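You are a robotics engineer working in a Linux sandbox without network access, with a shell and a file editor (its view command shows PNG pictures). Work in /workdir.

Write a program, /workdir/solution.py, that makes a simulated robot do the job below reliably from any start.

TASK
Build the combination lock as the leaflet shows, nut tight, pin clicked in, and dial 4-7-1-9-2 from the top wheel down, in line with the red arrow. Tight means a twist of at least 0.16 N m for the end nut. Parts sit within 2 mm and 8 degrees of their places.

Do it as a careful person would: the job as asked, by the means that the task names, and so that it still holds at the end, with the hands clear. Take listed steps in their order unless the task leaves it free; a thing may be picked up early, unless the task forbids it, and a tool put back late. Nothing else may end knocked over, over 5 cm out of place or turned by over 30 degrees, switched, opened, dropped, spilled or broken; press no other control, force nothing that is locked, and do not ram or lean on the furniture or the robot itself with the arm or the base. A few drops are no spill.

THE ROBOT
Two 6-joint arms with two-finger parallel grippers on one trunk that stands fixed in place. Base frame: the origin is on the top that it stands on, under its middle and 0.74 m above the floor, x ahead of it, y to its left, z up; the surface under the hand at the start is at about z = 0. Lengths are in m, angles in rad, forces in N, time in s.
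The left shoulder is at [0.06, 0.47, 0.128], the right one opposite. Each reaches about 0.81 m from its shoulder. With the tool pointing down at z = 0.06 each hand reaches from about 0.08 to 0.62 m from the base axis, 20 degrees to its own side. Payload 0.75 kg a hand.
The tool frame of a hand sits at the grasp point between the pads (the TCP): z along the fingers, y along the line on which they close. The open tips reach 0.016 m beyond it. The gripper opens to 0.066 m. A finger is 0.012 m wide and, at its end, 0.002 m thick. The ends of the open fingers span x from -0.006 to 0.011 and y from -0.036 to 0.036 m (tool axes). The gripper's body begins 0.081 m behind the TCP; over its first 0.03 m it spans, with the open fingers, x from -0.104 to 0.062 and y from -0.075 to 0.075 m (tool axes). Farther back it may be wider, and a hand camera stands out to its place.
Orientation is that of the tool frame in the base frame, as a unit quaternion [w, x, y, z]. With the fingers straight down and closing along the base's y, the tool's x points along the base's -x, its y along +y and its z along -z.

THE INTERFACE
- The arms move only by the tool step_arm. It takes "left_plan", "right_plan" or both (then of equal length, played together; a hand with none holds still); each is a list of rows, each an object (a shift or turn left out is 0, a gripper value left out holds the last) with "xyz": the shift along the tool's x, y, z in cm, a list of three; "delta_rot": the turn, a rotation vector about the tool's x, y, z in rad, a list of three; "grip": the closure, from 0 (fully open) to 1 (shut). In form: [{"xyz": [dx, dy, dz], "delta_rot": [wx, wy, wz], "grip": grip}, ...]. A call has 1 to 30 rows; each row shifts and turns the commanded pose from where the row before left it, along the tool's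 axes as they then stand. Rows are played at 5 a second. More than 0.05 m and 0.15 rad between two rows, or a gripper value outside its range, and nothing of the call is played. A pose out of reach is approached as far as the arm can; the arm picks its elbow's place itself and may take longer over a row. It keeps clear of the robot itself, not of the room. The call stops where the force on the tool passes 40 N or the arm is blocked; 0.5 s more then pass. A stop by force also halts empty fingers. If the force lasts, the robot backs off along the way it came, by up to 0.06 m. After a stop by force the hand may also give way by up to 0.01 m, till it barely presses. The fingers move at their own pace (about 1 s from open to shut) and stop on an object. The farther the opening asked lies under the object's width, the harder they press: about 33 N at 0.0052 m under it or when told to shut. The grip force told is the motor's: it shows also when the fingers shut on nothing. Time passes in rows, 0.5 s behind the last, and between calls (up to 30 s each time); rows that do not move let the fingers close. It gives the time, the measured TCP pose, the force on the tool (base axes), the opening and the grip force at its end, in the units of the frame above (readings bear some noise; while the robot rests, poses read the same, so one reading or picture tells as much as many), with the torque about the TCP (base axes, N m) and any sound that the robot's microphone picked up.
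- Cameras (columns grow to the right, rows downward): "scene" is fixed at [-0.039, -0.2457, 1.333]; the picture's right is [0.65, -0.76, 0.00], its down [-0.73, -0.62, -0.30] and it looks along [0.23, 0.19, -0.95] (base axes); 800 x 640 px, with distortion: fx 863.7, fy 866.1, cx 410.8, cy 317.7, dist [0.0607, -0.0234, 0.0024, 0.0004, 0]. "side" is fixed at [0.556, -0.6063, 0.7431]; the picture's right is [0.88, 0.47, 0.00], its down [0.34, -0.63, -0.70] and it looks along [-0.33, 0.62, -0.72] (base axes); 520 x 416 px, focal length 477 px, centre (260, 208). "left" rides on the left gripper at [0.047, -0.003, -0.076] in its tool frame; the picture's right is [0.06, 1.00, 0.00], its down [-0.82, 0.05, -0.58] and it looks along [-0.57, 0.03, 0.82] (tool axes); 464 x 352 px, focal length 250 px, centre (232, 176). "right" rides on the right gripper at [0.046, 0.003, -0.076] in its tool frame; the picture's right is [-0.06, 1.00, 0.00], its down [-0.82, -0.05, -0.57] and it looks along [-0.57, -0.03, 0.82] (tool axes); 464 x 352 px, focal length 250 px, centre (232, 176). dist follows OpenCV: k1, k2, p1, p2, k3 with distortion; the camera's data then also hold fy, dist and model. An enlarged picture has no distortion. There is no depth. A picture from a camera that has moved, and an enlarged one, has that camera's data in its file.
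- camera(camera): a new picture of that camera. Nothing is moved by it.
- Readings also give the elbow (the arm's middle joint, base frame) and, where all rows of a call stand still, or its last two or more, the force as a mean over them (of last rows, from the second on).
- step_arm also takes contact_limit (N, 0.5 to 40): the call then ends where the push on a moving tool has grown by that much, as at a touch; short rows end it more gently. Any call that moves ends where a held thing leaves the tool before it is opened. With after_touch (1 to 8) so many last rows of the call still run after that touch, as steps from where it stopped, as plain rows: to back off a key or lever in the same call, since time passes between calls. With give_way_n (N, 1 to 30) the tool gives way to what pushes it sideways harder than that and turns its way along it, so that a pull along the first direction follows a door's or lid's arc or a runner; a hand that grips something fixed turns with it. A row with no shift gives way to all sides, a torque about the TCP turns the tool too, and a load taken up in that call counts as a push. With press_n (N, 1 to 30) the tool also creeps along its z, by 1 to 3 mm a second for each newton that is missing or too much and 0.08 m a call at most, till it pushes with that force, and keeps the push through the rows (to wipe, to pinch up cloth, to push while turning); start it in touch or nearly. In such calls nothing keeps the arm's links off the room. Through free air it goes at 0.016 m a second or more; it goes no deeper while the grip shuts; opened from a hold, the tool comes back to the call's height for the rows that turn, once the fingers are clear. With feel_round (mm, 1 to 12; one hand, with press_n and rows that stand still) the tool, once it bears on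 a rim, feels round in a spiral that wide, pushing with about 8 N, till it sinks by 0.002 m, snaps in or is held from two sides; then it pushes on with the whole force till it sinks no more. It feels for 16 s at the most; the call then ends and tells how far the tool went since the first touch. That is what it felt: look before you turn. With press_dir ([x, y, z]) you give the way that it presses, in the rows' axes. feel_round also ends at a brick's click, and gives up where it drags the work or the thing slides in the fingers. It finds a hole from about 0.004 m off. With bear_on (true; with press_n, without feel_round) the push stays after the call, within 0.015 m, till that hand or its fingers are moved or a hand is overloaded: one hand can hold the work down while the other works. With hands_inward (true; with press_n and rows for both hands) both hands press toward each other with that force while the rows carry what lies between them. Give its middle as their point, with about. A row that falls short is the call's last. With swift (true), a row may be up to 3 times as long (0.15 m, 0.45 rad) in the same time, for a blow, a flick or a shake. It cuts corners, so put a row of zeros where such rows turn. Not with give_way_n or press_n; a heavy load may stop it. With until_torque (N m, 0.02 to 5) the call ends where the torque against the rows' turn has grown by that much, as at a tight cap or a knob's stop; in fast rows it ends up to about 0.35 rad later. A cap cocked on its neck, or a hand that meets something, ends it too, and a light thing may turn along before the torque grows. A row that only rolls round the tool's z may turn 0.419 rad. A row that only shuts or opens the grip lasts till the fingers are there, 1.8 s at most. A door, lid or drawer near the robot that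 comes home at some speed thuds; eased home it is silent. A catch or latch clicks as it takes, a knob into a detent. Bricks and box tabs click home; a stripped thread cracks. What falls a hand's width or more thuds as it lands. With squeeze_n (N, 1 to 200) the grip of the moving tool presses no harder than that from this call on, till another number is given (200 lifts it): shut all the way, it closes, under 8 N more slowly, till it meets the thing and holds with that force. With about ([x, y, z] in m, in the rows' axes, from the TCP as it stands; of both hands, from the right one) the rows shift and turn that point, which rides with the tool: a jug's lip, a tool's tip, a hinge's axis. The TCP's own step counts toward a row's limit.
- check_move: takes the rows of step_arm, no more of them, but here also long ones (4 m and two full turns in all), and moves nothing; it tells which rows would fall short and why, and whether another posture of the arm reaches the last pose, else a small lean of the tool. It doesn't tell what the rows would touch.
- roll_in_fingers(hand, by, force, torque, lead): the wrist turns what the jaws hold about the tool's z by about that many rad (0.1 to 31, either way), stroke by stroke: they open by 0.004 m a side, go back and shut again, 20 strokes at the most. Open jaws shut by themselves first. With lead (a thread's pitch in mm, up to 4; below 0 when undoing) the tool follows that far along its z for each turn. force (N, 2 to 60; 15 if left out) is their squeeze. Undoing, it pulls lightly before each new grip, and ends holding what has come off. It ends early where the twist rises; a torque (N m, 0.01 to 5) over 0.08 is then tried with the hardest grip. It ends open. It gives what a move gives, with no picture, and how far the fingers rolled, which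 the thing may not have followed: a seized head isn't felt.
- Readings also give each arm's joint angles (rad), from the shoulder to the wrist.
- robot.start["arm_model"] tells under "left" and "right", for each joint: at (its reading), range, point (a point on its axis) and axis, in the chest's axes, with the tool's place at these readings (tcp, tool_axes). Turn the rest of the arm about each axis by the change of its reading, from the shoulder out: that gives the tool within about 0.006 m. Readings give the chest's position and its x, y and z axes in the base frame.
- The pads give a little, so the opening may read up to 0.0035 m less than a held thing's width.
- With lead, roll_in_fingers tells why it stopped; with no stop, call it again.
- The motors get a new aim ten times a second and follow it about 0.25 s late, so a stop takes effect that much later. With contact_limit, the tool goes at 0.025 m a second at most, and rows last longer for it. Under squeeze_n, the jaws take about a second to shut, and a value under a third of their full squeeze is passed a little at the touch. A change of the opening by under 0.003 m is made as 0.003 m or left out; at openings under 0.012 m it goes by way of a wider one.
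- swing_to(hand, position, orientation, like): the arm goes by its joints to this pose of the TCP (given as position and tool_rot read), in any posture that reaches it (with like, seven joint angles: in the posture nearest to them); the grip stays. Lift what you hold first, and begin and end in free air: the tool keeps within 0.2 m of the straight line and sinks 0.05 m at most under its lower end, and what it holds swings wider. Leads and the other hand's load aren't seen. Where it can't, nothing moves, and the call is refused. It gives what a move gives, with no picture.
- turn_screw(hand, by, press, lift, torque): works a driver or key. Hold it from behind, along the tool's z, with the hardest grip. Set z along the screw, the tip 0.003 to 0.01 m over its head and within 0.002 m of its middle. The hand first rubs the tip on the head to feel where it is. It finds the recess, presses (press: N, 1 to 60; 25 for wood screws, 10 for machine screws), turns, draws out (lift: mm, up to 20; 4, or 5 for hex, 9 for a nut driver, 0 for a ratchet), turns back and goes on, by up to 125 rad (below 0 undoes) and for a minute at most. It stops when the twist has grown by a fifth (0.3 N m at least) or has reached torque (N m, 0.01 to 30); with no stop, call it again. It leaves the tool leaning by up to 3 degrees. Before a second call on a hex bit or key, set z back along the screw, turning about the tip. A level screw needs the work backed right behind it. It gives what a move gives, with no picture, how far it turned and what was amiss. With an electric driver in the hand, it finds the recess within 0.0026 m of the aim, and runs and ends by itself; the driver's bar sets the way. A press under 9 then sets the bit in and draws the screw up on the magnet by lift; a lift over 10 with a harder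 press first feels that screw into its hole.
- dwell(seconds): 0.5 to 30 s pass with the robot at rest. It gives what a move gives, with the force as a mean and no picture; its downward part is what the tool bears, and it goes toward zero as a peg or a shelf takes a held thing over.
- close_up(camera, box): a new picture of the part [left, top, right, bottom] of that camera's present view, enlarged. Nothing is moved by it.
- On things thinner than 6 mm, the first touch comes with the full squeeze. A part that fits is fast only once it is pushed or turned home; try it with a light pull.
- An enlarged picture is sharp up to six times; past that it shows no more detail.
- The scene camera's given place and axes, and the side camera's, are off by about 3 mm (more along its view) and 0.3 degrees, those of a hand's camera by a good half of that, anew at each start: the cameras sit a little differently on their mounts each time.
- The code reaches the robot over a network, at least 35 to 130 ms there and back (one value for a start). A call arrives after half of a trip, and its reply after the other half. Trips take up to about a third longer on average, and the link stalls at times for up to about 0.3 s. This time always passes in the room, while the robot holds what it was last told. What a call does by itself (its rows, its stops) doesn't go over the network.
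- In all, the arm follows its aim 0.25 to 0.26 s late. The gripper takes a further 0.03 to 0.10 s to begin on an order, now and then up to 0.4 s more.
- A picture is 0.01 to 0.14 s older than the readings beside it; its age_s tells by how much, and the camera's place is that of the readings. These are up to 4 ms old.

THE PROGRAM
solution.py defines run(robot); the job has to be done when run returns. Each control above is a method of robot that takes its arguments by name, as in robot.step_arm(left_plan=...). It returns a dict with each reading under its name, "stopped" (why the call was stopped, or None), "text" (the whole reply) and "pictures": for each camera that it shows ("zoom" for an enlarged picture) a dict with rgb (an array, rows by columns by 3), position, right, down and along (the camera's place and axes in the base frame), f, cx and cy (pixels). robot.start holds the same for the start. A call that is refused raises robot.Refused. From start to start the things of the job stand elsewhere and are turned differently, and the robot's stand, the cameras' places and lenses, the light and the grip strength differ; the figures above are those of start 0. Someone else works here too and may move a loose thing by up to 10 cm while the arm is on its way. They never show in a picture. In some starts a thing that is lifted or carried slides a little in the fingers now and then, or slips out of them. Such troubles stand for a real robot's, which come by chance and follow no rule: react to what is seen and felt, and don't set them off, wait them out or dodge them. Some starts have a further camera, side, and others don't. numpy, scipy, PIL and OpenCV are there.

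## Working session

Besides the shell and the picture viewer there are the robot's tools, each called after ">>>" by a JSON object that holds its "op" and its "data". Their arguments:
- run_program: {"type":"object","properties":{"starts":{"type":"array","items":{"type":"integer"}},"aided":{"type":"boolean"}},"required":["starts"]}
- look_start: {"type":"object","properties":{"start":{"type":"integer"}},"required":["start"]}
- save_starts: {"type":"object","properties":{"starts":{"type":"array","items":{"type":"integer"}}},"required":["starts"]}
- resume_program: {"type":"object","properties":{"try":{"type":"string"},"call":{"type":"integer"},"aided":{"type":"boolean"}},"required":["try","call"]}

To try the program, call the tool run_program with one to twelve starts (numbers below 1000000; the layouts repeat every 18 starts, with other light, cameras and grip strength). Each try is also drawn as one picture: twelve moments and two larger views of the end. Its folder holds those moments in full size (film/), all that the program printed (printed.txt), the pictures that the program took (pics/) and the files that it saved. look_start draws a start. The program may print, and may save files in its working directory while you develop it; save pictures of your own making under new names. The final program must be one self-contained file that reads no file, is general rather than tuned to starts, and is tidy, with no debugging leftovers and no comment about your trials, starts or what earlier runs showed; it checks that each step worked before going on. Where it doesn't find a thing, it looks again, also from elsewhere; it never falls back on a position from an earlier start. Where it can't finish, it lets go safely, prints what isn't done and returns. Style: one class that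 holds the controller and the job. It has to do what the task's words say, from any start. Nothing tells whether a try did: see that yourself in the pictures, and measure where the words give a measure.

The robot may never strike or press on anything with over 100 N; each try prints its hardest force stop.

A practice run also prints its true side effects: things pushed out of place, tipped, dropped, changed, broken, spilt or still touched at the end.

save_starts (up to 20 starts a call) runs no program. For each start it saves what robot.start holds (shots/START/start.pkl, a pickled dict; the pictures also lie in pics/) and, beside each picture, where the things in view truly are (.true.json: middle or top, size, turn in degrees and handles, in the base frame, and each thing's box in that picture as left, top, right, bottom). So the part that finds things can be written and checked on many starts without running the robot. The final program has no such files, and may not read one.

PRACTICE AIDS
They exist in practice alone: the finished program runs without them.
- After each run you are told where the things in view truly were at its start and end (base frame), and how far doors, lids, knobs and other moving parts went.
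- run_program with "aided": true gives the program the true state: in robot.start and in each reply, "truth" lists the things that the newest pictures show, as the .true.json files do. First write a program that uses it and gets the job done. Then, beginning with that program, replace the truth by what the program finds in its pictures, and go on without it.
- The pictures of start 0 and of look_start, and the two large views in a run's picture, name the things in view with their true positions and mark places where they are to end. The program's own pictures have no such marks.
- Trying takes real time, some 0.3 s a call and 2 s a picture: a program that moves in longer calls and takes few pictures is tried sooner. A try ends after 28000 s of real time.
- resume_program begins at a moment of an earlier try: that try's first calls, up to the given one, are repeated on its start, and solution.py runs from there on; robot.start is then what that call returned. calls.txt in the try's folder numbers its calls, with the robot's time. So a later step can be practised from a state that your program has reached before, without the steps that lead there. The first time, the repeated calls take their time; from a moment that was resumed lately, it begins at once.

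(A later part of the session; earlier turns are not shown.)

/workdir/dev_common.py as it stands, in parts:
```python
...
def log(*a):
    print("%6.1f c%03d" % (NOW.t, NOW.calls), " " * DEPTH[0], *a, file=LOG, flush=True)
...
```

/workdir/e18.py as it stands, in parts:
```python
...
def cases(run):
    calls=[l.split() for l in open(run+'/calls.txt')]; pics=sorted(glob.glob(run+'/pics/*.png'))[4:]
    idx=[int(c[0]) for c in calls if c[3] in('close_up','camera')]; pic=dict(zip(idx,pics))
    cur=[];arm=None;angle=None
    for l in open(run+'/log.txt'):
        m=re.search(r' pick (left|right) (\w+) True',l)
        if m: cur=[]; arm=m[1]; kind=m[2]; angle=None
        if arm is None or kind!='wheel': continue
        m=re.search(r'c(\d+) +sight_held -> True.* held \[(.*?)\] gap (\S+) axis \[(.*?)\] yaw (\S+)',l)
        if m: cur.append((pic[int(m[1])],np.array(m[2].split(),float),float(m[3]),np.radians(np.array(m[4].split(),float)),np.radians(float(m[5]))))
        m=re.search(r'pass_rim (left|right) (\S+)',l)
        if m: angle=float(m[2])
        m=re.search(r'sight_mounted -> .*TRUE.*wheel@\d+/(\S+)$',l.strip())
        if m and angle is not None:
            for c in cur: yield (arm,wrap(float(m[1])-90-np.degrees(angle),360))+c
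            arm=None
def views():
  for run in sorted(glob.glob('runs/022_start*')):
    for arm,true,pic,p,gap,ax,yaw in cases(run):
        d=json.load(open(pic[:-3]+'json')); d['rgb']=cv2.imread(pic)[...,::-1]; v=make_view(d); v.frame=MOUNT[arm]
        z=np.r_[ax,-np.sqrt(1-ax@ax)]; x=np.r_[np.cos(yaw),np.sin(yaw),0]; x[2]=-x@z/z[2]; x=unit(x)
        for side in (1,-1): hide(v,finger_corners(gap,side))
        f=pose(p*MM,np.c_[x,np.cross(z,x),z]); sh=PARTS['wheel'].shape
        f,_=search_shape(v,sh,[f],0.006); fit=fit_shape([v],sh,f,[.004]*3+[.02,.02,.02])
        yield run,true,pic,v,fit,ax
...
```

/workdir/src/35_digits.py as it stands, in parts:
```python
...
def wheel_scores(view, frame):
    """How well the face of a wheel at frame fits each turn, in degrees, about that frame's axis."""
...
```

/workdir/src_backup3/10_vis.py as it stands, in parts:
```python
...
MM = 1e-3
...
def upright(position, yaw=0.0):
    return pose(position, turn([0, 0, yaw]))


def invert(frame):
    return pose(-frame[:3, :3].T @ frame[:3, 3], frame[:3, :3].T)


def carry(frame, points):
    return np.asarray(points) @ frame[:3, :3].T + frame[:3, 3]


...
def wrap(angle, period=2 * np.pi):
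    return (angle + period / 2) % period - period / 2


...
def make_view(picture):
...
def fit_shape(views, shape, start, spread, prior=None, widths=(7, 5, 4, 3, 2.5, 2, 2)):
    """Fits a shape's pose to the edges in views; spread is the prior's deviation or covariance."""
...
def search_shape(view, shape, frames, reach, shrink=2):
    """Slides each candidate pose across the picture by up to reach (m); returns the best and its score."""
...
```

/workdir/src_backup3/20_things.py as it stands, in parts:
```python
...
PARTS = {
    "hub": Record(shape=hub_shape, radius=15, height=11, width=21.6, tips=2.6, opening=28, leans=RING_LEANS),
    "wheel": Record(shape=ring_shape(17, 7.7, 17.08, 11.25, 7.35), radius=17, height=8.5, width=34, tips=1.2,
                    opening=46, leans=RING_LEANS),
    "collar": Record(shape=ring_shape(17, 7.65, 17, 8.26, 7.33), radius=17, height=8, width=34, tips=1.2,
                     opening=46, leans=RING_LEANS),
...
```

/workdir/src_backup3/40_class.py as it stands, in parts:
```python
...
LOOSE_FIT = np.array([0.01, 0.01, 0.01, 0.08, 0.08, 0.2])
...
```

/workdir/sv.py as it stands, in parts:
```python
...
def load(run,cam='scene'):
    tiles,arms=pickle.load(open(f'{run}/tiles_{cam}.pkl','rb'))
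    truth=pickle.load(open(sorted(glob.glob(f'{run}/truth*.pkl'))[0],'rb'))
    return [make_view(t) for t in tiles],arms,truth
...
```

```bash
cd /workdir && sed -i "s#for run in sorted(glob.glob('runs/022_start\*')):#for run in [f[:-10] for f in sorted(glob.glob('runs/022_start*/calls.txt'))]:#" e18.py && python3 e18.py > v/o.txt; wc -l v/o.txt; awk '{print $8}' v/o.txt | sort -n | uniq -c | tr -s ' ' | tr '\n' ';'; sort -k12 -n v/o.txt | head -30
```

```text
133 v/o.txt
 1 -180; 1 -178; 1 -168; 1 -164; 1 -160; 1 -149; 2 -145; 2 -140; 1 -134; 1 -133; 2 -122; 1 -115; 1 -114; 1 -110; 1 -108; 1 -97; 1 -96; 1 -93; 1 -92; 1 -91; 1 -90; 1 -89; 1 -83; 1 -76; 1 -74; 1 -73; 2 -72; 1 -67; 1 -66; 1 -64; 1 -60; 1 -58; 1 -57; 1 -56; 1 -55; 1 -48; 1 -45; 3 -42; 1 -37; 1 -30; 1 -29; 2 -25; 1 -23; 1 -12; 1 -8; 2 -5; 3 -3; 1 -1; 2 0; 1 1; 1 2; 3 11; 2 14; 1 17; 1 18; 1 26; 1 28; 2 29; 1 31; 1 35; 3 38; 1 44; 2 52; 1 65; 1 67; 1 68; 3 78; 1 81; 2 84; 1 89; 1 90; 1 92; 1 94; 1 98; 1 104; 1 106; 1 107; 1 108; 1 117; 1 119; 1 125; 2 126; 1 128; 2 129; 1 130; 2 131; 1 138; 3 139; 1 140; 1 143; 2 144; 1 145; 3 146; 1 149; 2 152; 1 157; 1 165; 1 167; 1 171; 1 174; 2 176; 1 178;37 315 sup 0.52 lean -9 err -3 score 0.40 margin 0.00
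37 400 sup 0.18 lean 0 err 81 score 0.33 margin 0.00
40 069 sup 0.25 lean 0 err -149 score 0.31 margin 0.00
40 071 sup 0.18 lean 0 err -168 score 0.00 margin 0.00
40 073 sup 0.00 lean 0 err -110 score 0.07 margin 0.00
40 093 sup 0.05 lean -0 err 131 score 0.00 margin 0.00
40 095 sup 0.00 lean -0 err 131 score 0.00 margin 0.00
42 284 sup 0.00 lean -9 err -145 score 0.00 margin 0.00
42 286 sup 0.10 lean -9 err 94 score 0.08 margin 0.00
42 288 sup 0.00 lean -10 err -145 score 0.00 margin 0.00
42 483 sup 0.20 lean -9 err 17 score 0.33 margin 0.00
42 529 sup 0.00 lean -9 err 35 score 0.00 margin 0.00
42 531 sup 0.10 lean -9 err -108 score 0.02 margin 0.00
44 016 sup 0.29 lean -0 err 129 score 0.42 margin 0.00
44 141 sup 0.35 lean 0 err -56 score 0.27 margin 0.00
44 143 sup 0.27 lean 1 err 78 score 0.41 margin 0.00
44 160 sup 0.31 lean 0 err 52 score 0.34 margin 0.00
44 169 sup 0.21 lean 0 err 78 score 0.40 margin 0.00
44 327 sup 0.29 lean 0 err -57 score 0.35 margin 0.00
44 339 sup 0.27 lean 0 err 178 score 0.42 margin 0.00
45 089 sup 0.25 lean 0 err 126 score 0.37 margin 0.00
45 251 sup 0.25 lean 0 err -8 score 0.46 margin 0.00
45 280 sup 0.00 lean -0 err -72 score 0.00 margin 0.00
45 281 sup 0.28 lean 0 err 98 score 0.35 margin 0.00
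45 282 sup 0.00 lean 0 err -72 score 0.00 margin 0.00
45 292 sup 0.10 lean 0 err 152 score 0.00 margin 0.00
45 294 sup 0.00 lean 0 err 152 score 0.00 margin 0.00
47 024 sup 0.30 lean 0 err 130 score 0.33 margin 0.00
48 274 sup 0.26 lean 1 err 67 score 0.30 margin 0.00
52 310 sup 0.10 lean 0 err 129 score 0.42 margin 0.00
```

```bash
cd /workdir && ls runs/022_start44/pics | grep png | tr '\n' ' ' | cut -c1-900; echo; grep -n "close_up\|camera" runs/022_start44/calls.txt | awk '{printf "%s ", $1}' | cut -d: -f2- | sed 's/[0-9]*://g' | cut -c1-400
```

```text
000_left.png 000_right.png 000_scene.png 000_side.png 010_scene.png 011_zoom.png 012_zoom.png 013_zoom.png 014_zoom.png 015_zoom.png 016_zoom.png 017_zoom.png 018_zoom.png 019_zoom.png 020_zoom.png 021_zoom.png 022_zoom.png 023_zoom.png 024_zoom.png 025_zoom.png 026_zoom.png 027_zoom.png 029_zoom.png 033_zoom.png 036_zoom.png 040_zoom.png 043_zoom.png 047_zoom.png 050_zoom.png 057_zoom.png 061_zoom.png 062_zoom.png 071_zoom.png 072_zoom.png 088_zoom.png 091_zoom.png 099_zoom.png 1013_zoom.png 1016_zoom.png 102_zoom.png 1037_zoom.png 103_zoom.png 1040_zoom.png 1065_zoom.png 1068_zoom.png 1089_zoom.png 1092_zoom.png 1114_zoom.png 1117_zoom.png 111_zoom.png 112_zoom.png 1140_zoom.png 1143_zoom.png 1166_zoom.png 1169_zoom.png 1191_zoom.png 1194_zoom.png 1217_zoom.png 1220_zoom.png 1223_zoom.png 1246_zoom.png 1249_zoom.png 125_zoom.png 129_zoom.png 136_zoom.png 140_zoom.png 141_zoom.png 150_z

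9 10 11 12 13 14 15 16 17 18 19 20 21 22 23 24 25 26 27 30 33 36 39 42 45 51 54 55 63 64 77 80 86 89 90 97 98 109 112 118 121 122 130 131 138 139 150 153 160 163 164 172 173 184 187 194 197 198 207 208 220 223 229 232 233 239 240 251 254 262 265 266 271 272 278 279 285 286 292 293 303 304 311 312 318 319 327 328 334 335 344 345 349 350 354 355 359 360 363 366 372 375 376 380 381 390 393 401 404 40
```

```bash
cd /workdir && sed -i "s#pics=sorted(glob.glob(run+'/pics/\*.png'))\[4:\]#pics=sorted([p for p in glob.glob(run+'/pics/*.png') if '/000_' not in p],key=lambda p:int(p.split('/')[-1].split('_')[0]))#" e18.py && python3 e18.py > v/o.txt; wc -l v/o.txt; awk '{print $8}' v/o.txt | sort -n | uniq -c | tr -s ' ' | tr '\n' ';'; sort -k12 -n v/o.txt | head -30
```

```text
133 v/o.txt
 8 -2; 48 -1; 64 0; 13 1;44 259 sup 0.92 lean 0 err 0 score 0.81 margin 0.04
44 263 sup 0.92 lean -0 err 1 score 0.78 margin 0.04
37 251 sup 0.90 lean 0 err 0 score 0.83 margin 0.05
44 419 sup 0.92 lean 0 err 0 score 0.81 margin 0.05
52 299 sup 0.89 lean 0 err 0 score 0.75 margin 0.05
37 247 sup 0.92 lean 0 err 0 score 0.83 margin 0.06
37 260 sup 0.90 lean 0 err 0 score 0.83 margin 0.06
44 270 sup 0.93 lean 0 err 1 score 0.78 margin 0.06
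44 410 sup 0.92 lean 0 err 0 score 0.82 margin 0.06
44 414 sup 0.92 lean 0 err 0 score 0.80 margin 0.06
52 287 sup 0.92 lean 0 err 0 score 0.80 margin 0.06
42 682 sup 0.89 lean -9 err 0 score 0.81 margin 0.07
42 687 sup 0.87 lean -9 err -1 score 0.83 margin 0.07
42 693 sup 0.87 lean -9 err -1 score 0.82 margin 0.07
48 185 sup 0.92 lean 1 err -1 score 0.83 margin 0.08
52 292 sup 0.92 lean -0 err 0 score 0.78 margin 0.08
53 285 sup 0.79 lean 0 err -2 score 0.75 margin 0.08
53 281 sup 0.91 lean 0 err -2 score 0.87 margin 0.09
53 291 sup 0.75 lean 0 err -2 score 0.75 margin 0.09
48 179 sup 0.92 lean 1 err -1 score 0.86 margin 0.10
51 134 sup 0.90 lean 0 err 1 score 0.92 margin 0.10
51 139 sup 0.91 lean -0 err 1 score 0.86 margin 0.10
51 150 sup 0.89 lean -0 err 1 score 0.87 margin 0.10
37 482 sup 0.92 lean 1 err 0 score 0.86 margin 0.11
37 493 sup 0.91 lean 1 err 0 score 0.86 margin 0.11
44 099 sup 0.95 lean 0 err -1 score 0.92 margin 0.11
45 221 sup 0.91 lean 0 err 1 score 0.83 margin 0.11
48 242 sup 0.93 lean -0 err 0 score 0.90 margin 0.11
51 388 sup 0.94 lean 0 err 0 score 0.88 margin 0.11
44 112 sup 0.90 lean -0 err -1 score 0.91 margin 0.12
```

```bash
cd /workdir && cat > e19.py <<'E'
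from e18 import *
def cases2(run):
    calls=[l.split() for l in open(run+'/calls.txt')]; pics=sorted([p for p in glob.glob(run+'/pics/*.png') if '/000_' not in p],key=lambda p:int(p.split('/')[-1].split('_')[0]))
    idx=[int(c[0]) for c in calls if c[3] in('close_up','camera')]; pic=dict(zip(idx,pics))
    cur=[];arm=None;angle=None
    for l in open(run+'/log.txt'):
        m=re.search(r' pick (left|right) (\w+) True',l)
        if m: cur=[]; arm=m[1]; kind=m[2]; angle=None
        if arm is None or kind!='wheel': continue
        m=re.search(r'c(\d+) +sight_part -> True.*\] \[(.*?)\] yaw (\S+)',l)
        if m: cur=[(pic[int(m[1])],np.array(m[2].split(),float),np.radians(float(m[3])))]
        m=re.search(r'pass_rim (left|right) (\S+)',l)
        if m: angle=float(m[2])
        m=re.search(r'sight_mounted -> .*TRUE.*wheel@\d+/(\S+)$',l.strip())
        if m and angle is not None:
            for c in cur: yield (arm,wrap(float(m[1])-90-np.degrees(angle),360))+c
            arm=None
for run in [f[:-10] for f in sorted(glob.glob('runs/022_start*/calls.txt'))]:
    for arm,true,pic,p,yaw in cases2(run):
        d=json.load(open(pic[:-3]+'json')); d['rgb']=cv2.imread(pic)[...,::-1]; v=make_view(d); sh=PARTS['wheel'].shape
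        f,_=search_shape(v,sh,[upright(p*MM+[0,0,z],yaw) for z in np.linspace(-.015,.015,7)],0.03); fit=fit_shape([v],sh,f,LOOSE_FIT)
        eye=carry(invert(fit.frame),v.frame[:3,3])/MM
        s=wheel_scores(v,fit.frame); b=s.argmax(); r=s[abs(wrap(np.arange(360)-b,360))>18].max()
        print(run[-2:],'sup %.2f graze %.0f f %.0f err %.0f score %.2f margin %.2f'%(fit.support,np.degrees(np.arctan2(np.hypot(*eye[:2])-17,eye[2])),v.focal[0],wrap(b-true,360),s[b],s[b]-r))
E
python3 e19.py | sort -k5 -n
```

```text
37 sup 0.91 graze 9 f 473 err -1 score 0.82 margin 0.04
44 sup 0.88 graze 10 f 494 err 4 score 0.84 margin 0.07
44 sup 0.89 graze 10 f 484 err 6 score 0.78 margin 0.03
48 sup 0.91 graze 10 f 479 err -3 score 0.82 margin 0.08
51 sup 0.85 graze 10 f 492 err -1 score 0.87 margin 0.17
51 sup 0.87 graze 10 f 479 err 3 score 0.82 margin 0.02
37 sup 0.91 graze 11 f 494 err 0 score 0.77 margin 0.03
40 sup 0.89 graze 11 f 476 err 3 score 0.82 margin 0.13
44 sup 0.91 graze 11 f 492 err 4 score 0.84 margin 0.12
44 sup 0.91 graze 11 f 495 err 5 score 0.77 margin 0.05
44 sup 0.94 graze 11 f 489 err 3 score 0.82 margin 0.10
45 sup 0.81 graze 11 f 488 err 7 score 0.82 margin 0.08
45 sup 0.92 graze 11 f 494 err -5 score 0.84 margin 0.08
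48 sup 0.93 graze 11 f 492 err -3 score 0.81 margin 0.06
51 sup 0.94 graze 11 f 500 err 1 score 0.75 margin 0.02
53 sup 0.89 graze 11 f 473 err -3 score 0.85 margin 0.07
37 sup 0.91 graze 12 f 492 err -1 score 0.83 margin 0.16
40 sup 0.89 graze 12 f 506 err 2 score 0.85 margin 0.12
45 sup 0.88 graze 12 f 500 err 6 score 0.82 margin 0.08
45 sup 0.90 graze 12 f 494 err -4 score 0.87 margin 0.13
45 sup 0.92 graze 12 f 480 err -2 score 0.83 margin 0.06
48 sup 0.85 graze 12 f 489 err -4 score 0.82 margin 0.06
48 sup 0.90 graze 12 f 481 err -3 score 0.83 margin 0.06
48 sup 0.92 graze 12 f 489 err -4 score 0.85 margin 0.12
51 sup 0.88 graze 12 f 498 err -1 score 0.87 margin 0.09
51 sup 0.92 graze 12 f 500 err 0 score 0.82 margin 0.09
52 sup 0.88 graze 12 f 479 err -5 score 0.82 margin 0.15
53 sup 0.93 graze 12 f 459 err -3 score 0.86 margin 0.16
40 sup 0.89 graze 13 f 498 err 2 score 0.89 margin 0.15
47 sup 0.88 graze 13 f 489 err 0 score 0.85 margin 0.08
52 sup 0.88 graze 13 f 473 err -4 score 0.86 margin 0.14
52 sup 0.88 graze 13 f 481 err -4 score 0.76 margin 0.02
53 sup 0.90 graze 13 f 476 err -3 score 0.88 margin 0.21
47 sup 0.88 graze 17 f 486 err 2 score 0.83 margin 0.07
42 sup 0.94 graze 18 f 473 err 0 score 0.85 margin 0.17
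47 sup 0.89 graze 18 f 478 err -1 score 0.84 margin 0.09
37 sup 0.89 graze 19 f 486 err -1 score 0.92 margin 0.19
42 sup 0.89 graze 19 f 484 err 1 score 0.84 margin 0.17
42 sup 0.93 graze 19 f 468 err 0 score 0.88 margin 0.14
47 sup 0.89 graze 19 f 481 err -1 score 0.87 margin 0.09
47 sup 0.89 graze 19 f 486 err -2 score 0.86 margin 0.17
42 sup 0.88 graze 20 f 481 err 1 score 0.81 margin 0.06
52 sup 0.90 graze 21 f 455 err -4 score 0.88 margin 0.18
53 sup 0.90 graze 26 f 446 err -3 score 0.91 margin 0.24
```

```bash
cd /workdir && grep -H "!!" runs/0[12]*_start*/log.txt | grep -v "until\|twist\|torque\|snap\|click" | sed 's/runs\///; s/\/log.txt//' | cut -c1-220 | awk '{k=$1 $6 $7 $8 $9; if(!(k in s)){s[k]=1; print}}' | head -40
```

```text
013_start4: 168.9 c139     !! step_arm {'the right tool went since the first touch': [0.0, 0.0004, 0.0]}
014_start5:   6.3 c004       !! step_arm {'stopped': 'stopped in row 10 (right hand): the arm was blocked; the commanded pose is now the measured one', 'stopped in row 10 (right hand)': 'the arm was blocked; the commande
015_start5: 465.1 c434       !! step_arm {'stopped': 'stopped in row 8 (right hand): the held thing left the tool; the commanded pose is now the measured one', 'heard': 'thud', 'stopped in row 8 (right hand)': 'the held 
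016_start3: 617.8 c544     !! roll_in_fingers {'fingers rolled': 4.712, 'strokes': 5}
016_start3: 672.8 c546     !! roll_in_fingers {'stopped': 'the arm has no room for the strokes', 'fingers rolled': 0.052, 'strokes': 3}
016_start3: 788.7 c550     !! roll_in_fingers {'fingers rolled': 0.052, 'strokes': 3}
017_start3: 626.1 c597     !! step_arm {'stopped': 'stopped in row 11 (right hand): the held thing left the tool; the commanded pose is now the measured one', 'stopped in row 11 (right hand)': 'the held thing left the to
018_start3: 709.8 c617     !! step_arm {'stopped': 'stopped in row 20 (right hand): the held thing left the tool; the commanded pose is now the measured one', 'stopped in row 20 (right hand)': 'the held thing left the to
020_start24:   3.1 c002       !! step_arm {'head pan, tilt': [-0.12, 0.967]}
021_start0: 399.6 c380         !! step_arm {'stopped': 'stopped in row 4 (left hand): the held thing left the tool; the commanded pose is now the measured one', 'stopped in row 4 (left hand)': 'the held thing left the to
021_start10: 472.1 c441         !! step_arm {'right hand out of reach, approached as far as the arm can': "row 1 (row 1: the arm would meet the robot's body; short by 0.01 m and 0.017 rad)"}
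021_start13: 432.5 c415         !! step_arm {'stopped': 'stopped in row 3 (left hand): the held thing left the tool; the commanded pose is now the measured one', 'stopped in row 3 (left hand)': 'the held thing left the t
022_start37: 572.2 c543          !! step_arm {'stopped': 'stopped in row 28 (left hand): the held thing left the tool; the commanded pose is now the measured one', 'stopped in row 28 (left hand)': 'the held thing left th
022_start37:1055.8 c954        !! step_arm {'stopped': 'stopped in row 20 (left hand): the held thing left the tool; the commanded pose is now the measured one', 'stopped in row 20 (left hand)': 'the held thing left the 
022_start37:1086.5 c978        !! step_arm {'stopped': 'stopped in row 19 (left hand): the held thing left the tool; the commanded pose is now the measured one', 'stopped in row 19 (left hand)': 'the held thing left the 
022_start37:1117.5 c1002        !! step_arm {'stopped': 'stopped in row 20 (left hand): the held thing left the tool; the commanded pose is now the measured one', 'stopped in row 20 (left hand)': 'the held thing left the
022_start37:1178.8 c1055        !! step_arm {'stopped': 'stopped in row 21 (left hand): the held thing left the tool; the commanded pose is now the measured one', 'stopped in row 21 (left hand)': 'the held thing left the
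022_start37:1240.7 c1103        !! step_arm {'stopped': 'stopped in row 22 (left hand): the held thing left the tool; the commanded pose is now the measured one', 'stopped in row 22 (left hand)': 'the held thing left the
022_start42: 468.6 c469         !! step_arm {'right hand out of reach, approached as far as the arm can': "row 2 (row 2: the arm would meet the robot's body; short by 0.009 m and 0.017 rad)"}
022_start42: 785.1 c770          !! step_arm {'stopped': 'stopped in row 1 (right hand): the held thing left the tool; the commanded pose is now the measured one', 'stopped in row 1 (right hand)': 'the held thing left th
022_start44: 629.2 c566          !! step_arm {'stopped': 'stopped in row 15 (right hand): the held thing left the tool; the commanded pose is now the measured one', 'stopped in row 15 (right hand)': 'the held thing left 
022_start45: 598.8 c504          !! step_arm {'stopped': 'stopped in row 17 (left hand): the held thing left the tool; the commanded pose is now the measured one', 'stopped in row 17 (left hand)': 'the held thing left th
022_start47: 604.3 c522          !! step_arm {'stopped': 'stopped in row 21 (left hand): the held thing left the tool; the commanded pose is now the measured one', 'stopped in row 21 (left hand)': 'the held thing left th
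022_start48: 566.6 c544          !! step_arm {'stopped': 'stopped in row 7 (right hand): the held thing left the tool; the commanded pose is now the measured one', 'stopped in row 7 (right hand)': 'the held thing left th
022_start52: 161.9 c221         !! step_arm {'right hand out of reach, approached as far as the arm can': "row 1 (row 1: the arm would meet the robot's body; short by 0.003 m and 0.017 rad)"}
022_start52: 804.8 c903          !! step_arm {'stopped': 'stopped in row 16 (right hand): the held thing left the tool; the commanded pose is now the measured one', 'stopped in row 16 (right hand)': 'the held thing left 
022_start52:1031.1 c1110        !! step_arm {'stopped': 'stopped in row 21 (right hand): the held thing left the tool; the commanded pose is now the measured one', 'stopped in row 21 (right hand)': 'the held thing left t
022_start53: 658.5 c630          !! step_arm {'stopped': 'stopped in row 8 (left hand): the held thing left the tool; the commanded pose is now the measured one', 'stopped in row 8 (left hand)': 'the held thing left the 
023_start37: 202.0 c218      !! step_arm {'stopped': 'stopped in row 20 (left hand): the held thing left the tool; the commanded pose is now the measured one', 'stopped in row 20 (left hand)': 'the held thing left the to
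023_start44: 232.1 c245      !! step_arm {'right hand out of reach, approached as far as the arm can': "row 1 (row 1: the arm can't take that pose from this posture; short by 0.0 m and 0.052 rad)"}
023_start44: 245.2 c258      !! step_arm {'stopped': 'stopped in row 14 (right hand): the held thing left the tool; the commanded pose is now the measured one', 'stopped in row 14 (right hand)': 'the held thing left the 
023_start51: 283.1 c327      !! step_arm {'stopped': 'stopped in row 23 (left hand): the held thing left the tool; the commanded pose is now the measured one', 'stopped in row 23 (left hand)': 'the held thing left the to
024_start53: 452.4 c485      !! step_arm {'stopped': 'stopped in row 11 (left hand): the held thing left the tool; the commanded pose is now the measured one', 'stopped in row 11 (left hand)': 'the held thing left the to
```

```bash
cd /workdir && grep -B3 -A28 "399.6 c380" runs/021_start0/log.txt | cut -c1-200 | grep -v "steer\|settle"; echo; grep -B3 -A28 "432.5 c415" runs/021_start13/log.txt | cut -c1-200| grep -v "steer\|settle"; echo; grep -B6 -A16 "572.2 c543" runs/022_start37/log.txt | cut -c1-200; grep -c "empty_hands" runs/022_start*/log.txt | tr '\n' ' '
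```

```text
 396.2 c378     lower -> 0.0008 
 397.6 c379     grip -> None gap 32.6 z 18.2
 399.6 c380         !! step_arm {'stopped': 'stopped in row 4 (left hand): the held thing left the tool; the commanded pose is now the measured one', 'stopped in row 4 (left hand)': 'the held thing le
 399.6 c380     sight_held -> False sup 0.88/125 0.90/125 d086 held [ 0.74  0.   19.06] gap 0.0 axis [-19.5  -0.1] yaw 128.2
 399.6 c380    pick -> False 
 399.6 c380   empty_hands
 399.6 c380    let_go left 0.0000
 401.0 c381     grip -> None gap 45.8 z 53.4
 401.0 c381   survey
 401.0 c381    park left 0.4500
 406.4 c383     travel -> True z 243.5 miss [ 3.2  2.   1.9  1.3  0.6 -0.3] sag [ 19  11 -14 -20   3  12] F [4.6 0.6 3.6] gap 45.8
 406.4 c383    park right 0.4500
 406.4 c400    tiles -> (namespace(rgb=array([[[114, 113, 106],
        [114, 114, 1 scene
 406.4 c400   survey -> None lock [366.4 -34.1 0.0] leaflet [550.5 -15.3 0.0] pin[399.7 -277.5 6.0] collar[475.1 82.7 0.0] wheel[401.5 82.0 0.0] nut[319.6 157.0 0.0]
 406.4 c400   fetch wheel
 406.4 c400    best_grasp -> cost 0.71 left [401.5 82.0 0.0] lean 0.35
 406.4 c400    pick left wheel True
 415.4 c402     travel -> True z 51.8 miss [ 6.7  8.6  1.4 -0.9  0.4  0.9] sag [-4  1  0 -2 -8 -6] F [-5.3  7.5  0.4] gap 53.8
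 415.4 c403     sight_part -> True sup 0.89/125 0.89/125 d087 res [-0.54  0.3  -0.01  0.25  0.58 -0.01] [401.9 81.7 0.0] yaw -0.1
 417.3 c405     lower left [398.9 83.5 17.6] 0.0090
 419.5 c407     lower -> 0.0008 
 420.5 c408     grip -> None gap 32.3 z 18.2
 421.9 c410     sight_held -> True sup 0.86/101 d088 held [ 2.69 -0.08 17.94] gap 32.3 axis [-19.    0.2] yaw 147.8
 421.9 c410    pick -> True 
 421.9 c410   fetch -> left 
 421.9 c410   mount left
 421.9 c410    thread_on left

 429.9 c413     lower -> 0.0012 
 429.9 c413     let_go left 0.0000
 430.9 c414      grip -> None gap 28.6 z 104.7
 432.5 c415         !! step_arm {'stopped': 'stopped in row 3 (left hand): the held thing left the tool; the commanded pose is now the measured one', 'stopped in row 3 (left hand)': 'the held thing le
 433.5 c416    thread_on -> True 
 433.5 c416    sight_mounted left
 433.5 c417     sight_lock -> [318.6 -77.4 0.1] sup 0.88/111 0.88/111 d091 res [ 0.17 -0.21 -0.32 -0.05  0.05 -0.03] local [-0.12  0.07  0.12  0.05 -0.03 -0.02]
 433.5 c417    sight_mounted -> 86.0640 sup 1.04/91 0.38/113 0.38/108 0.00/117 0.00/127 0.00/134 0.00/136 0.00/145 d092 TRUE hub@42/-89.0 wheel@44/-72.0 hub@53/91.0 wheel@55/-3.0 hub@64/91.0 wheel@66/
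 433.5 c417   mount -> True 
 433.5 c417  STATE saved 8 417
 433.5 c417  add_part -> None DONE 8 hub real 1220
 433.5 c417  add_part
 433.5 c417   fetch wheel
 433.5 c417    best_grasp -> cost 0.13 right [306.2 -172.3 0.0] lean 0.00
 433.5 c417    park left
 440.5 c419     travel -> True z 240.6 miss [-0.7  2.   4.9  1.9  1.   0.1] sag [ 23   0 -15 -28  15  23] F [5.5 0.4 3.8] gap 27.8
 440.5 c419    pick right wheel True
 446.6 c421     travel -> True z 52.2 miss [-2.4 -5.7 -0.5  0.6  0.3 -0.6] sag [  3 -11   4  -6  -4   7] F [-5.5 -6.6  1.1] gap 53.7
 446.6 c422     sight_part -> False sup 0.08/126 d093 res [ 0.01 -0.05  0.28 -0.1  -0.02  0.02] [306.2 -172.3 0.0] yaw 0.0
 446.6 c422    pick -> False 
 446.6 c422   empty_hands
 446.6 c422   survey
 446.6 c422    park left 0.4500
 446.6 c422    park right 0.4500
 452.9 c424     travel -> True z 241.6 miss [ 1.5 -4.7  3.9 -0.8  0.9  0.3] sag [  6   3 -17 -21   6   3] F [ 5.8 -1.9  4.1] gap 53.7
 452.9 c441    tiles -> (namespace(rgb=array([[[133, 146, 141],
        [134, 147, 1 scene
 452.9 c441   survey -> None lock [318.4 -76.5 0.0] leaflet [495.8 1.0 0.0] pin[431.9 -143.7 6.0] collar[438.9 -37.9 0.0] wheel[232.2 -129.4 0.0] nut[331.8 29.4 0.0]
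 452.9 c441   fetch wheel
 452.9 c441    best_grasp -> cost 0.00 right [232.2 -129.4 0.0] lean 0.00
 452.9 c441    pick right wheel True

 539.0 c537      surround left -2.5000 106.3000 110.8000
 539.0 c537       settle left [322.1 114.0 126.3] 0.0020
 539.0 c537       settle -> True 
 540.0 c538       roll -> True -0.79 twist -2.511 torque -0.071 F [ 3.  -2.7 -0.4] gap 41.4 [322.2 113.4 123.2]
 540.0 c538      surround -> True 
 541.0 c539      grip -> None gap 28.6 z 123.6
 572.2 c543          !! step_arm {'stopped': 'stopped in row 28 (left hand): the held thing left the tool; the commanded pose is now the measured one', 'stopped in row 28 (left hand)': 'the held thing
 572.2 c543      roll -> False 4.50 twist 0.371 torque 0.014 F [-1.5  2.2 -0.6] gap 0.0 [323.1 120.4 126.0]
 573.6 c544      grip -> None gap 42.0 z 126.0
 573.6 c544     run_nut -> False 
 573.6 c544     sight_mounted left
 573.6 c545      sight_lock -> [322.0 114.1 0.0] sup 0.79/98 0.71/98 d115 res [ 0.19 -0.07  0.09 -0.11 -0.71  0.15] local [-0.08  0.05  0.01  0.01  0.   -0.04]
 574.7 c546      steer -> True z 145.9 miss [ 1.6 -2.1 -2.4  0.2  0.1 -0.1] sag [ 2 -6 -9 -2  9 -2] F [-0.6  0.8 -4.4] gap 42.0
 577.6 c548      travel -> True z 161.3 miss [ 0.8  1.7 -6.   0.4  0.3  0.1] sag [-3 -1 -2  0  4 -5] F [ 5.3 -7.7  2.2] gap 42.0
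 577.6 c549      sight_lock -> [322.0 114.1 0.1] sup 0.94/100 0.94/101 d116 res [ 0.21 -0.03 -0.26 -0.05 -0.14 -0.01] local [-0.13 -0.    0.15  0.    0.03  0.  ]
 577.6 c549     sight_mounted -> 104.4887 sup 0.94/100 0.94/101 0.84/110 0.34/110 0.28/110 d117 TRUE hub@42/89.0 wheel@44/72.0 hub@53/91.0 wheel@55/124.0 hub@64/-90.0 wheel@66/-21.0 hub@75/90.0 wheel@
 577.6 c549     tighten left
 580.0 c551      travel -> True z 140.3 miss [ 1.   0.3  3.2  0.  -0.2  0.1] sag [-3 -2 -7 -2 11 -2] F [-6.2  5.9 -2.5] gap 49.8
 581.7 c552      steer -> True z 143.0 miss [ 1.  -1.4  0.5 -0.2 -0.   0.1] sag [ -3  -1 -13  -2  11  -2] F [-6.3  7.5 -2.7] gap 49.8
 581.7 c552      surround left -0.4000 106.3000 110.8000 2.0000
 581.7 c552       settle left [322.1 114.1 126.3] 0.0020
 581.7 c552       settle -> True 
 582.7 c553       roll -> True -0.42 twist -0.403 torque -0.076 F [-7.   8.2 -3.3] gap 49.8 [321.8 114.3 143.1]
 582.7 c553       settle left [323.8 113.1 124.0] 0.0015
runs/022_start37/log.txt:1 runs/022_start38/log.txt:2 runs/022_start40/log.txt:8 runs/022_start42/log.txt:3 runs/022_start44/log.txt:1 runs/022_start45/log.txt:2 runs/022_start47/log.txt:1 runs/022_start48/log.txt:1 runs/022_start50/log.txt:1 runs/022_start51/log.txt:1 runs/022_start52/log.txt:3 runs/022_start53/log.txt:2 
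```

```bash
cd /workdir && for s in 42 52; do echo == $s; grep -v "steer\|settle\|sight_lock\|lower\|surround\|roll\|grip" runs/022_start$s/log.txt | awk '/DONE 12/{exit} {print}' | grep -B7 -A1 "empty_hands" | cut -c1-190; done
```

```text
== 42
 242.6 c235     travel -> True z 243.9 miss [1.6 1.9 1.6 1.2 1.1 0.3] sag [ 17   6 -13 -19   3  18] F [5.2 1.5 2.1] gap 27.8
 242.6 c235    pick right wheel True
 242.6 c235     hover right wheel True
 247.9 c237      travel -> True z 49.2 miss [ 5.6 -1.2  3.5  0.8  0.7 -0.5] sag [ 2 -1 -8  2  0  0] F [-2.1 -7.9 -0.5] gap 53.6
 247.9 c237     hover -> cost 0.34 
 247.9 c238     sight_part -> False sup 0.01/125 d048 res [-0.04 -0.05 -0.09  0.15 -0.1   0.04] [255.9 -99.8 0.0] yaw 0.0
 247.9 c238    pick -> False 
 247.9 c238   empty_hands
 247.9 c238   survey
--
 459.3 c465          check_move: right hand would fall short: row 10 (row 10: the arm would meet the robot's body; short by 0.004 m and 0.0 rad; no clear posture reaches the last pose from h
 467.3 c467      travel -> True z 53.9 miss [-4.3 -2.7 -1.3  0.2  0.6 -0. ] sag [ 0 -7 -2 -6 12 -1] F [ 2.6 -1.   4.3] gap 54.5
 467.3 c467     hover -> cost 0.39 
 467.3 c468     sight_part -> True sup 0.91/126 0.91/126 d089 res [ 0.24  0.51  0.32  0.38 -0.17 -0.04] [214.6 -405.8 0.0] yaw -0.1
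 468.6 c469         !! step_arm {'right hand out of reach, approached as far as the arm can': "row 2 (row 2: the arm would meet the robot's body; short by 0.009 m and 0.017 rad)"}
 470.3 c471          !! step_arm {'right hand out of reach, approached as far as the arm can': "row 1 (row 1: the arm would meet the robot's body; short by 0.008 m and 0.017 rad)"}
 471.6 c472    pick -> False 
 471.6 c472   empty_hands
 471.6 c472   survey
== 52
 143.2 c216      travel -> False z 140.3 miss [-147.  -286.7  -88.6    1.7    1.   124.9] sag [-2 -8 -1  1  2  0] F [ 0.6  1.3 -3.9] gap 28.0
 160.5 c219      travel -> True z 50.4 miss [-1.2 -2.   1.3 -1.   0.3  0.5] sag [ 5 -6 -7 -8 18  4] F [-0.7  1.7  3.9] gap 53.6
 160.5 c219     hover -> cost 0.49 
 160.5 c220     sight_part -> True sup 0.93/126 0.93/126 d032 res [ 0.94  1.81  0.11  0.13 -0.15 -0.01] [176.3 -368.7 0.0] yaw -0.1
 161.9 c221         !! step_arm {'right hand out of reach, approached as far as the arm can': "row 1 (row 1: the arm would meet the robot's body; short by 0.003 m and 0.017 rad)"}
 167.6 c228          !! step_arm {'right hand out of reach, approached as far as the arm can': "row 1 (row 1: the arm would meet the robot's body; short by 0.006 m and 0.017 rad)"}
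 168.8 c229    pick -> False 
 168.8 c229   empty_hands
 168.8 c229   survey
--
 327.9 c485     enter -> 2.3562 
 327.9 c485     pass_rim right 2.3562 75.0000 7
 327.9 c487      sight_held -> True sup 0.23/100 0.92/101 d060 held [ 8.09  0.11 13.59] gap 32.8 axis [-29.    0.1] yaw 90.5
 339.9 c501      sight_held -> False sup 0.16/80 0.33/98 d062 held [ 8.09  0.11 13.59] gap 32.4 axis [-29.    0.1] yaw 90.5
 339.9 c501     pass_rim -> False 
 339.9 c501    thread_on -> False 
 339.9 c501   mount -> False 
 339.9 c501   empty_hands
 341.3 c502    lay_down right
```

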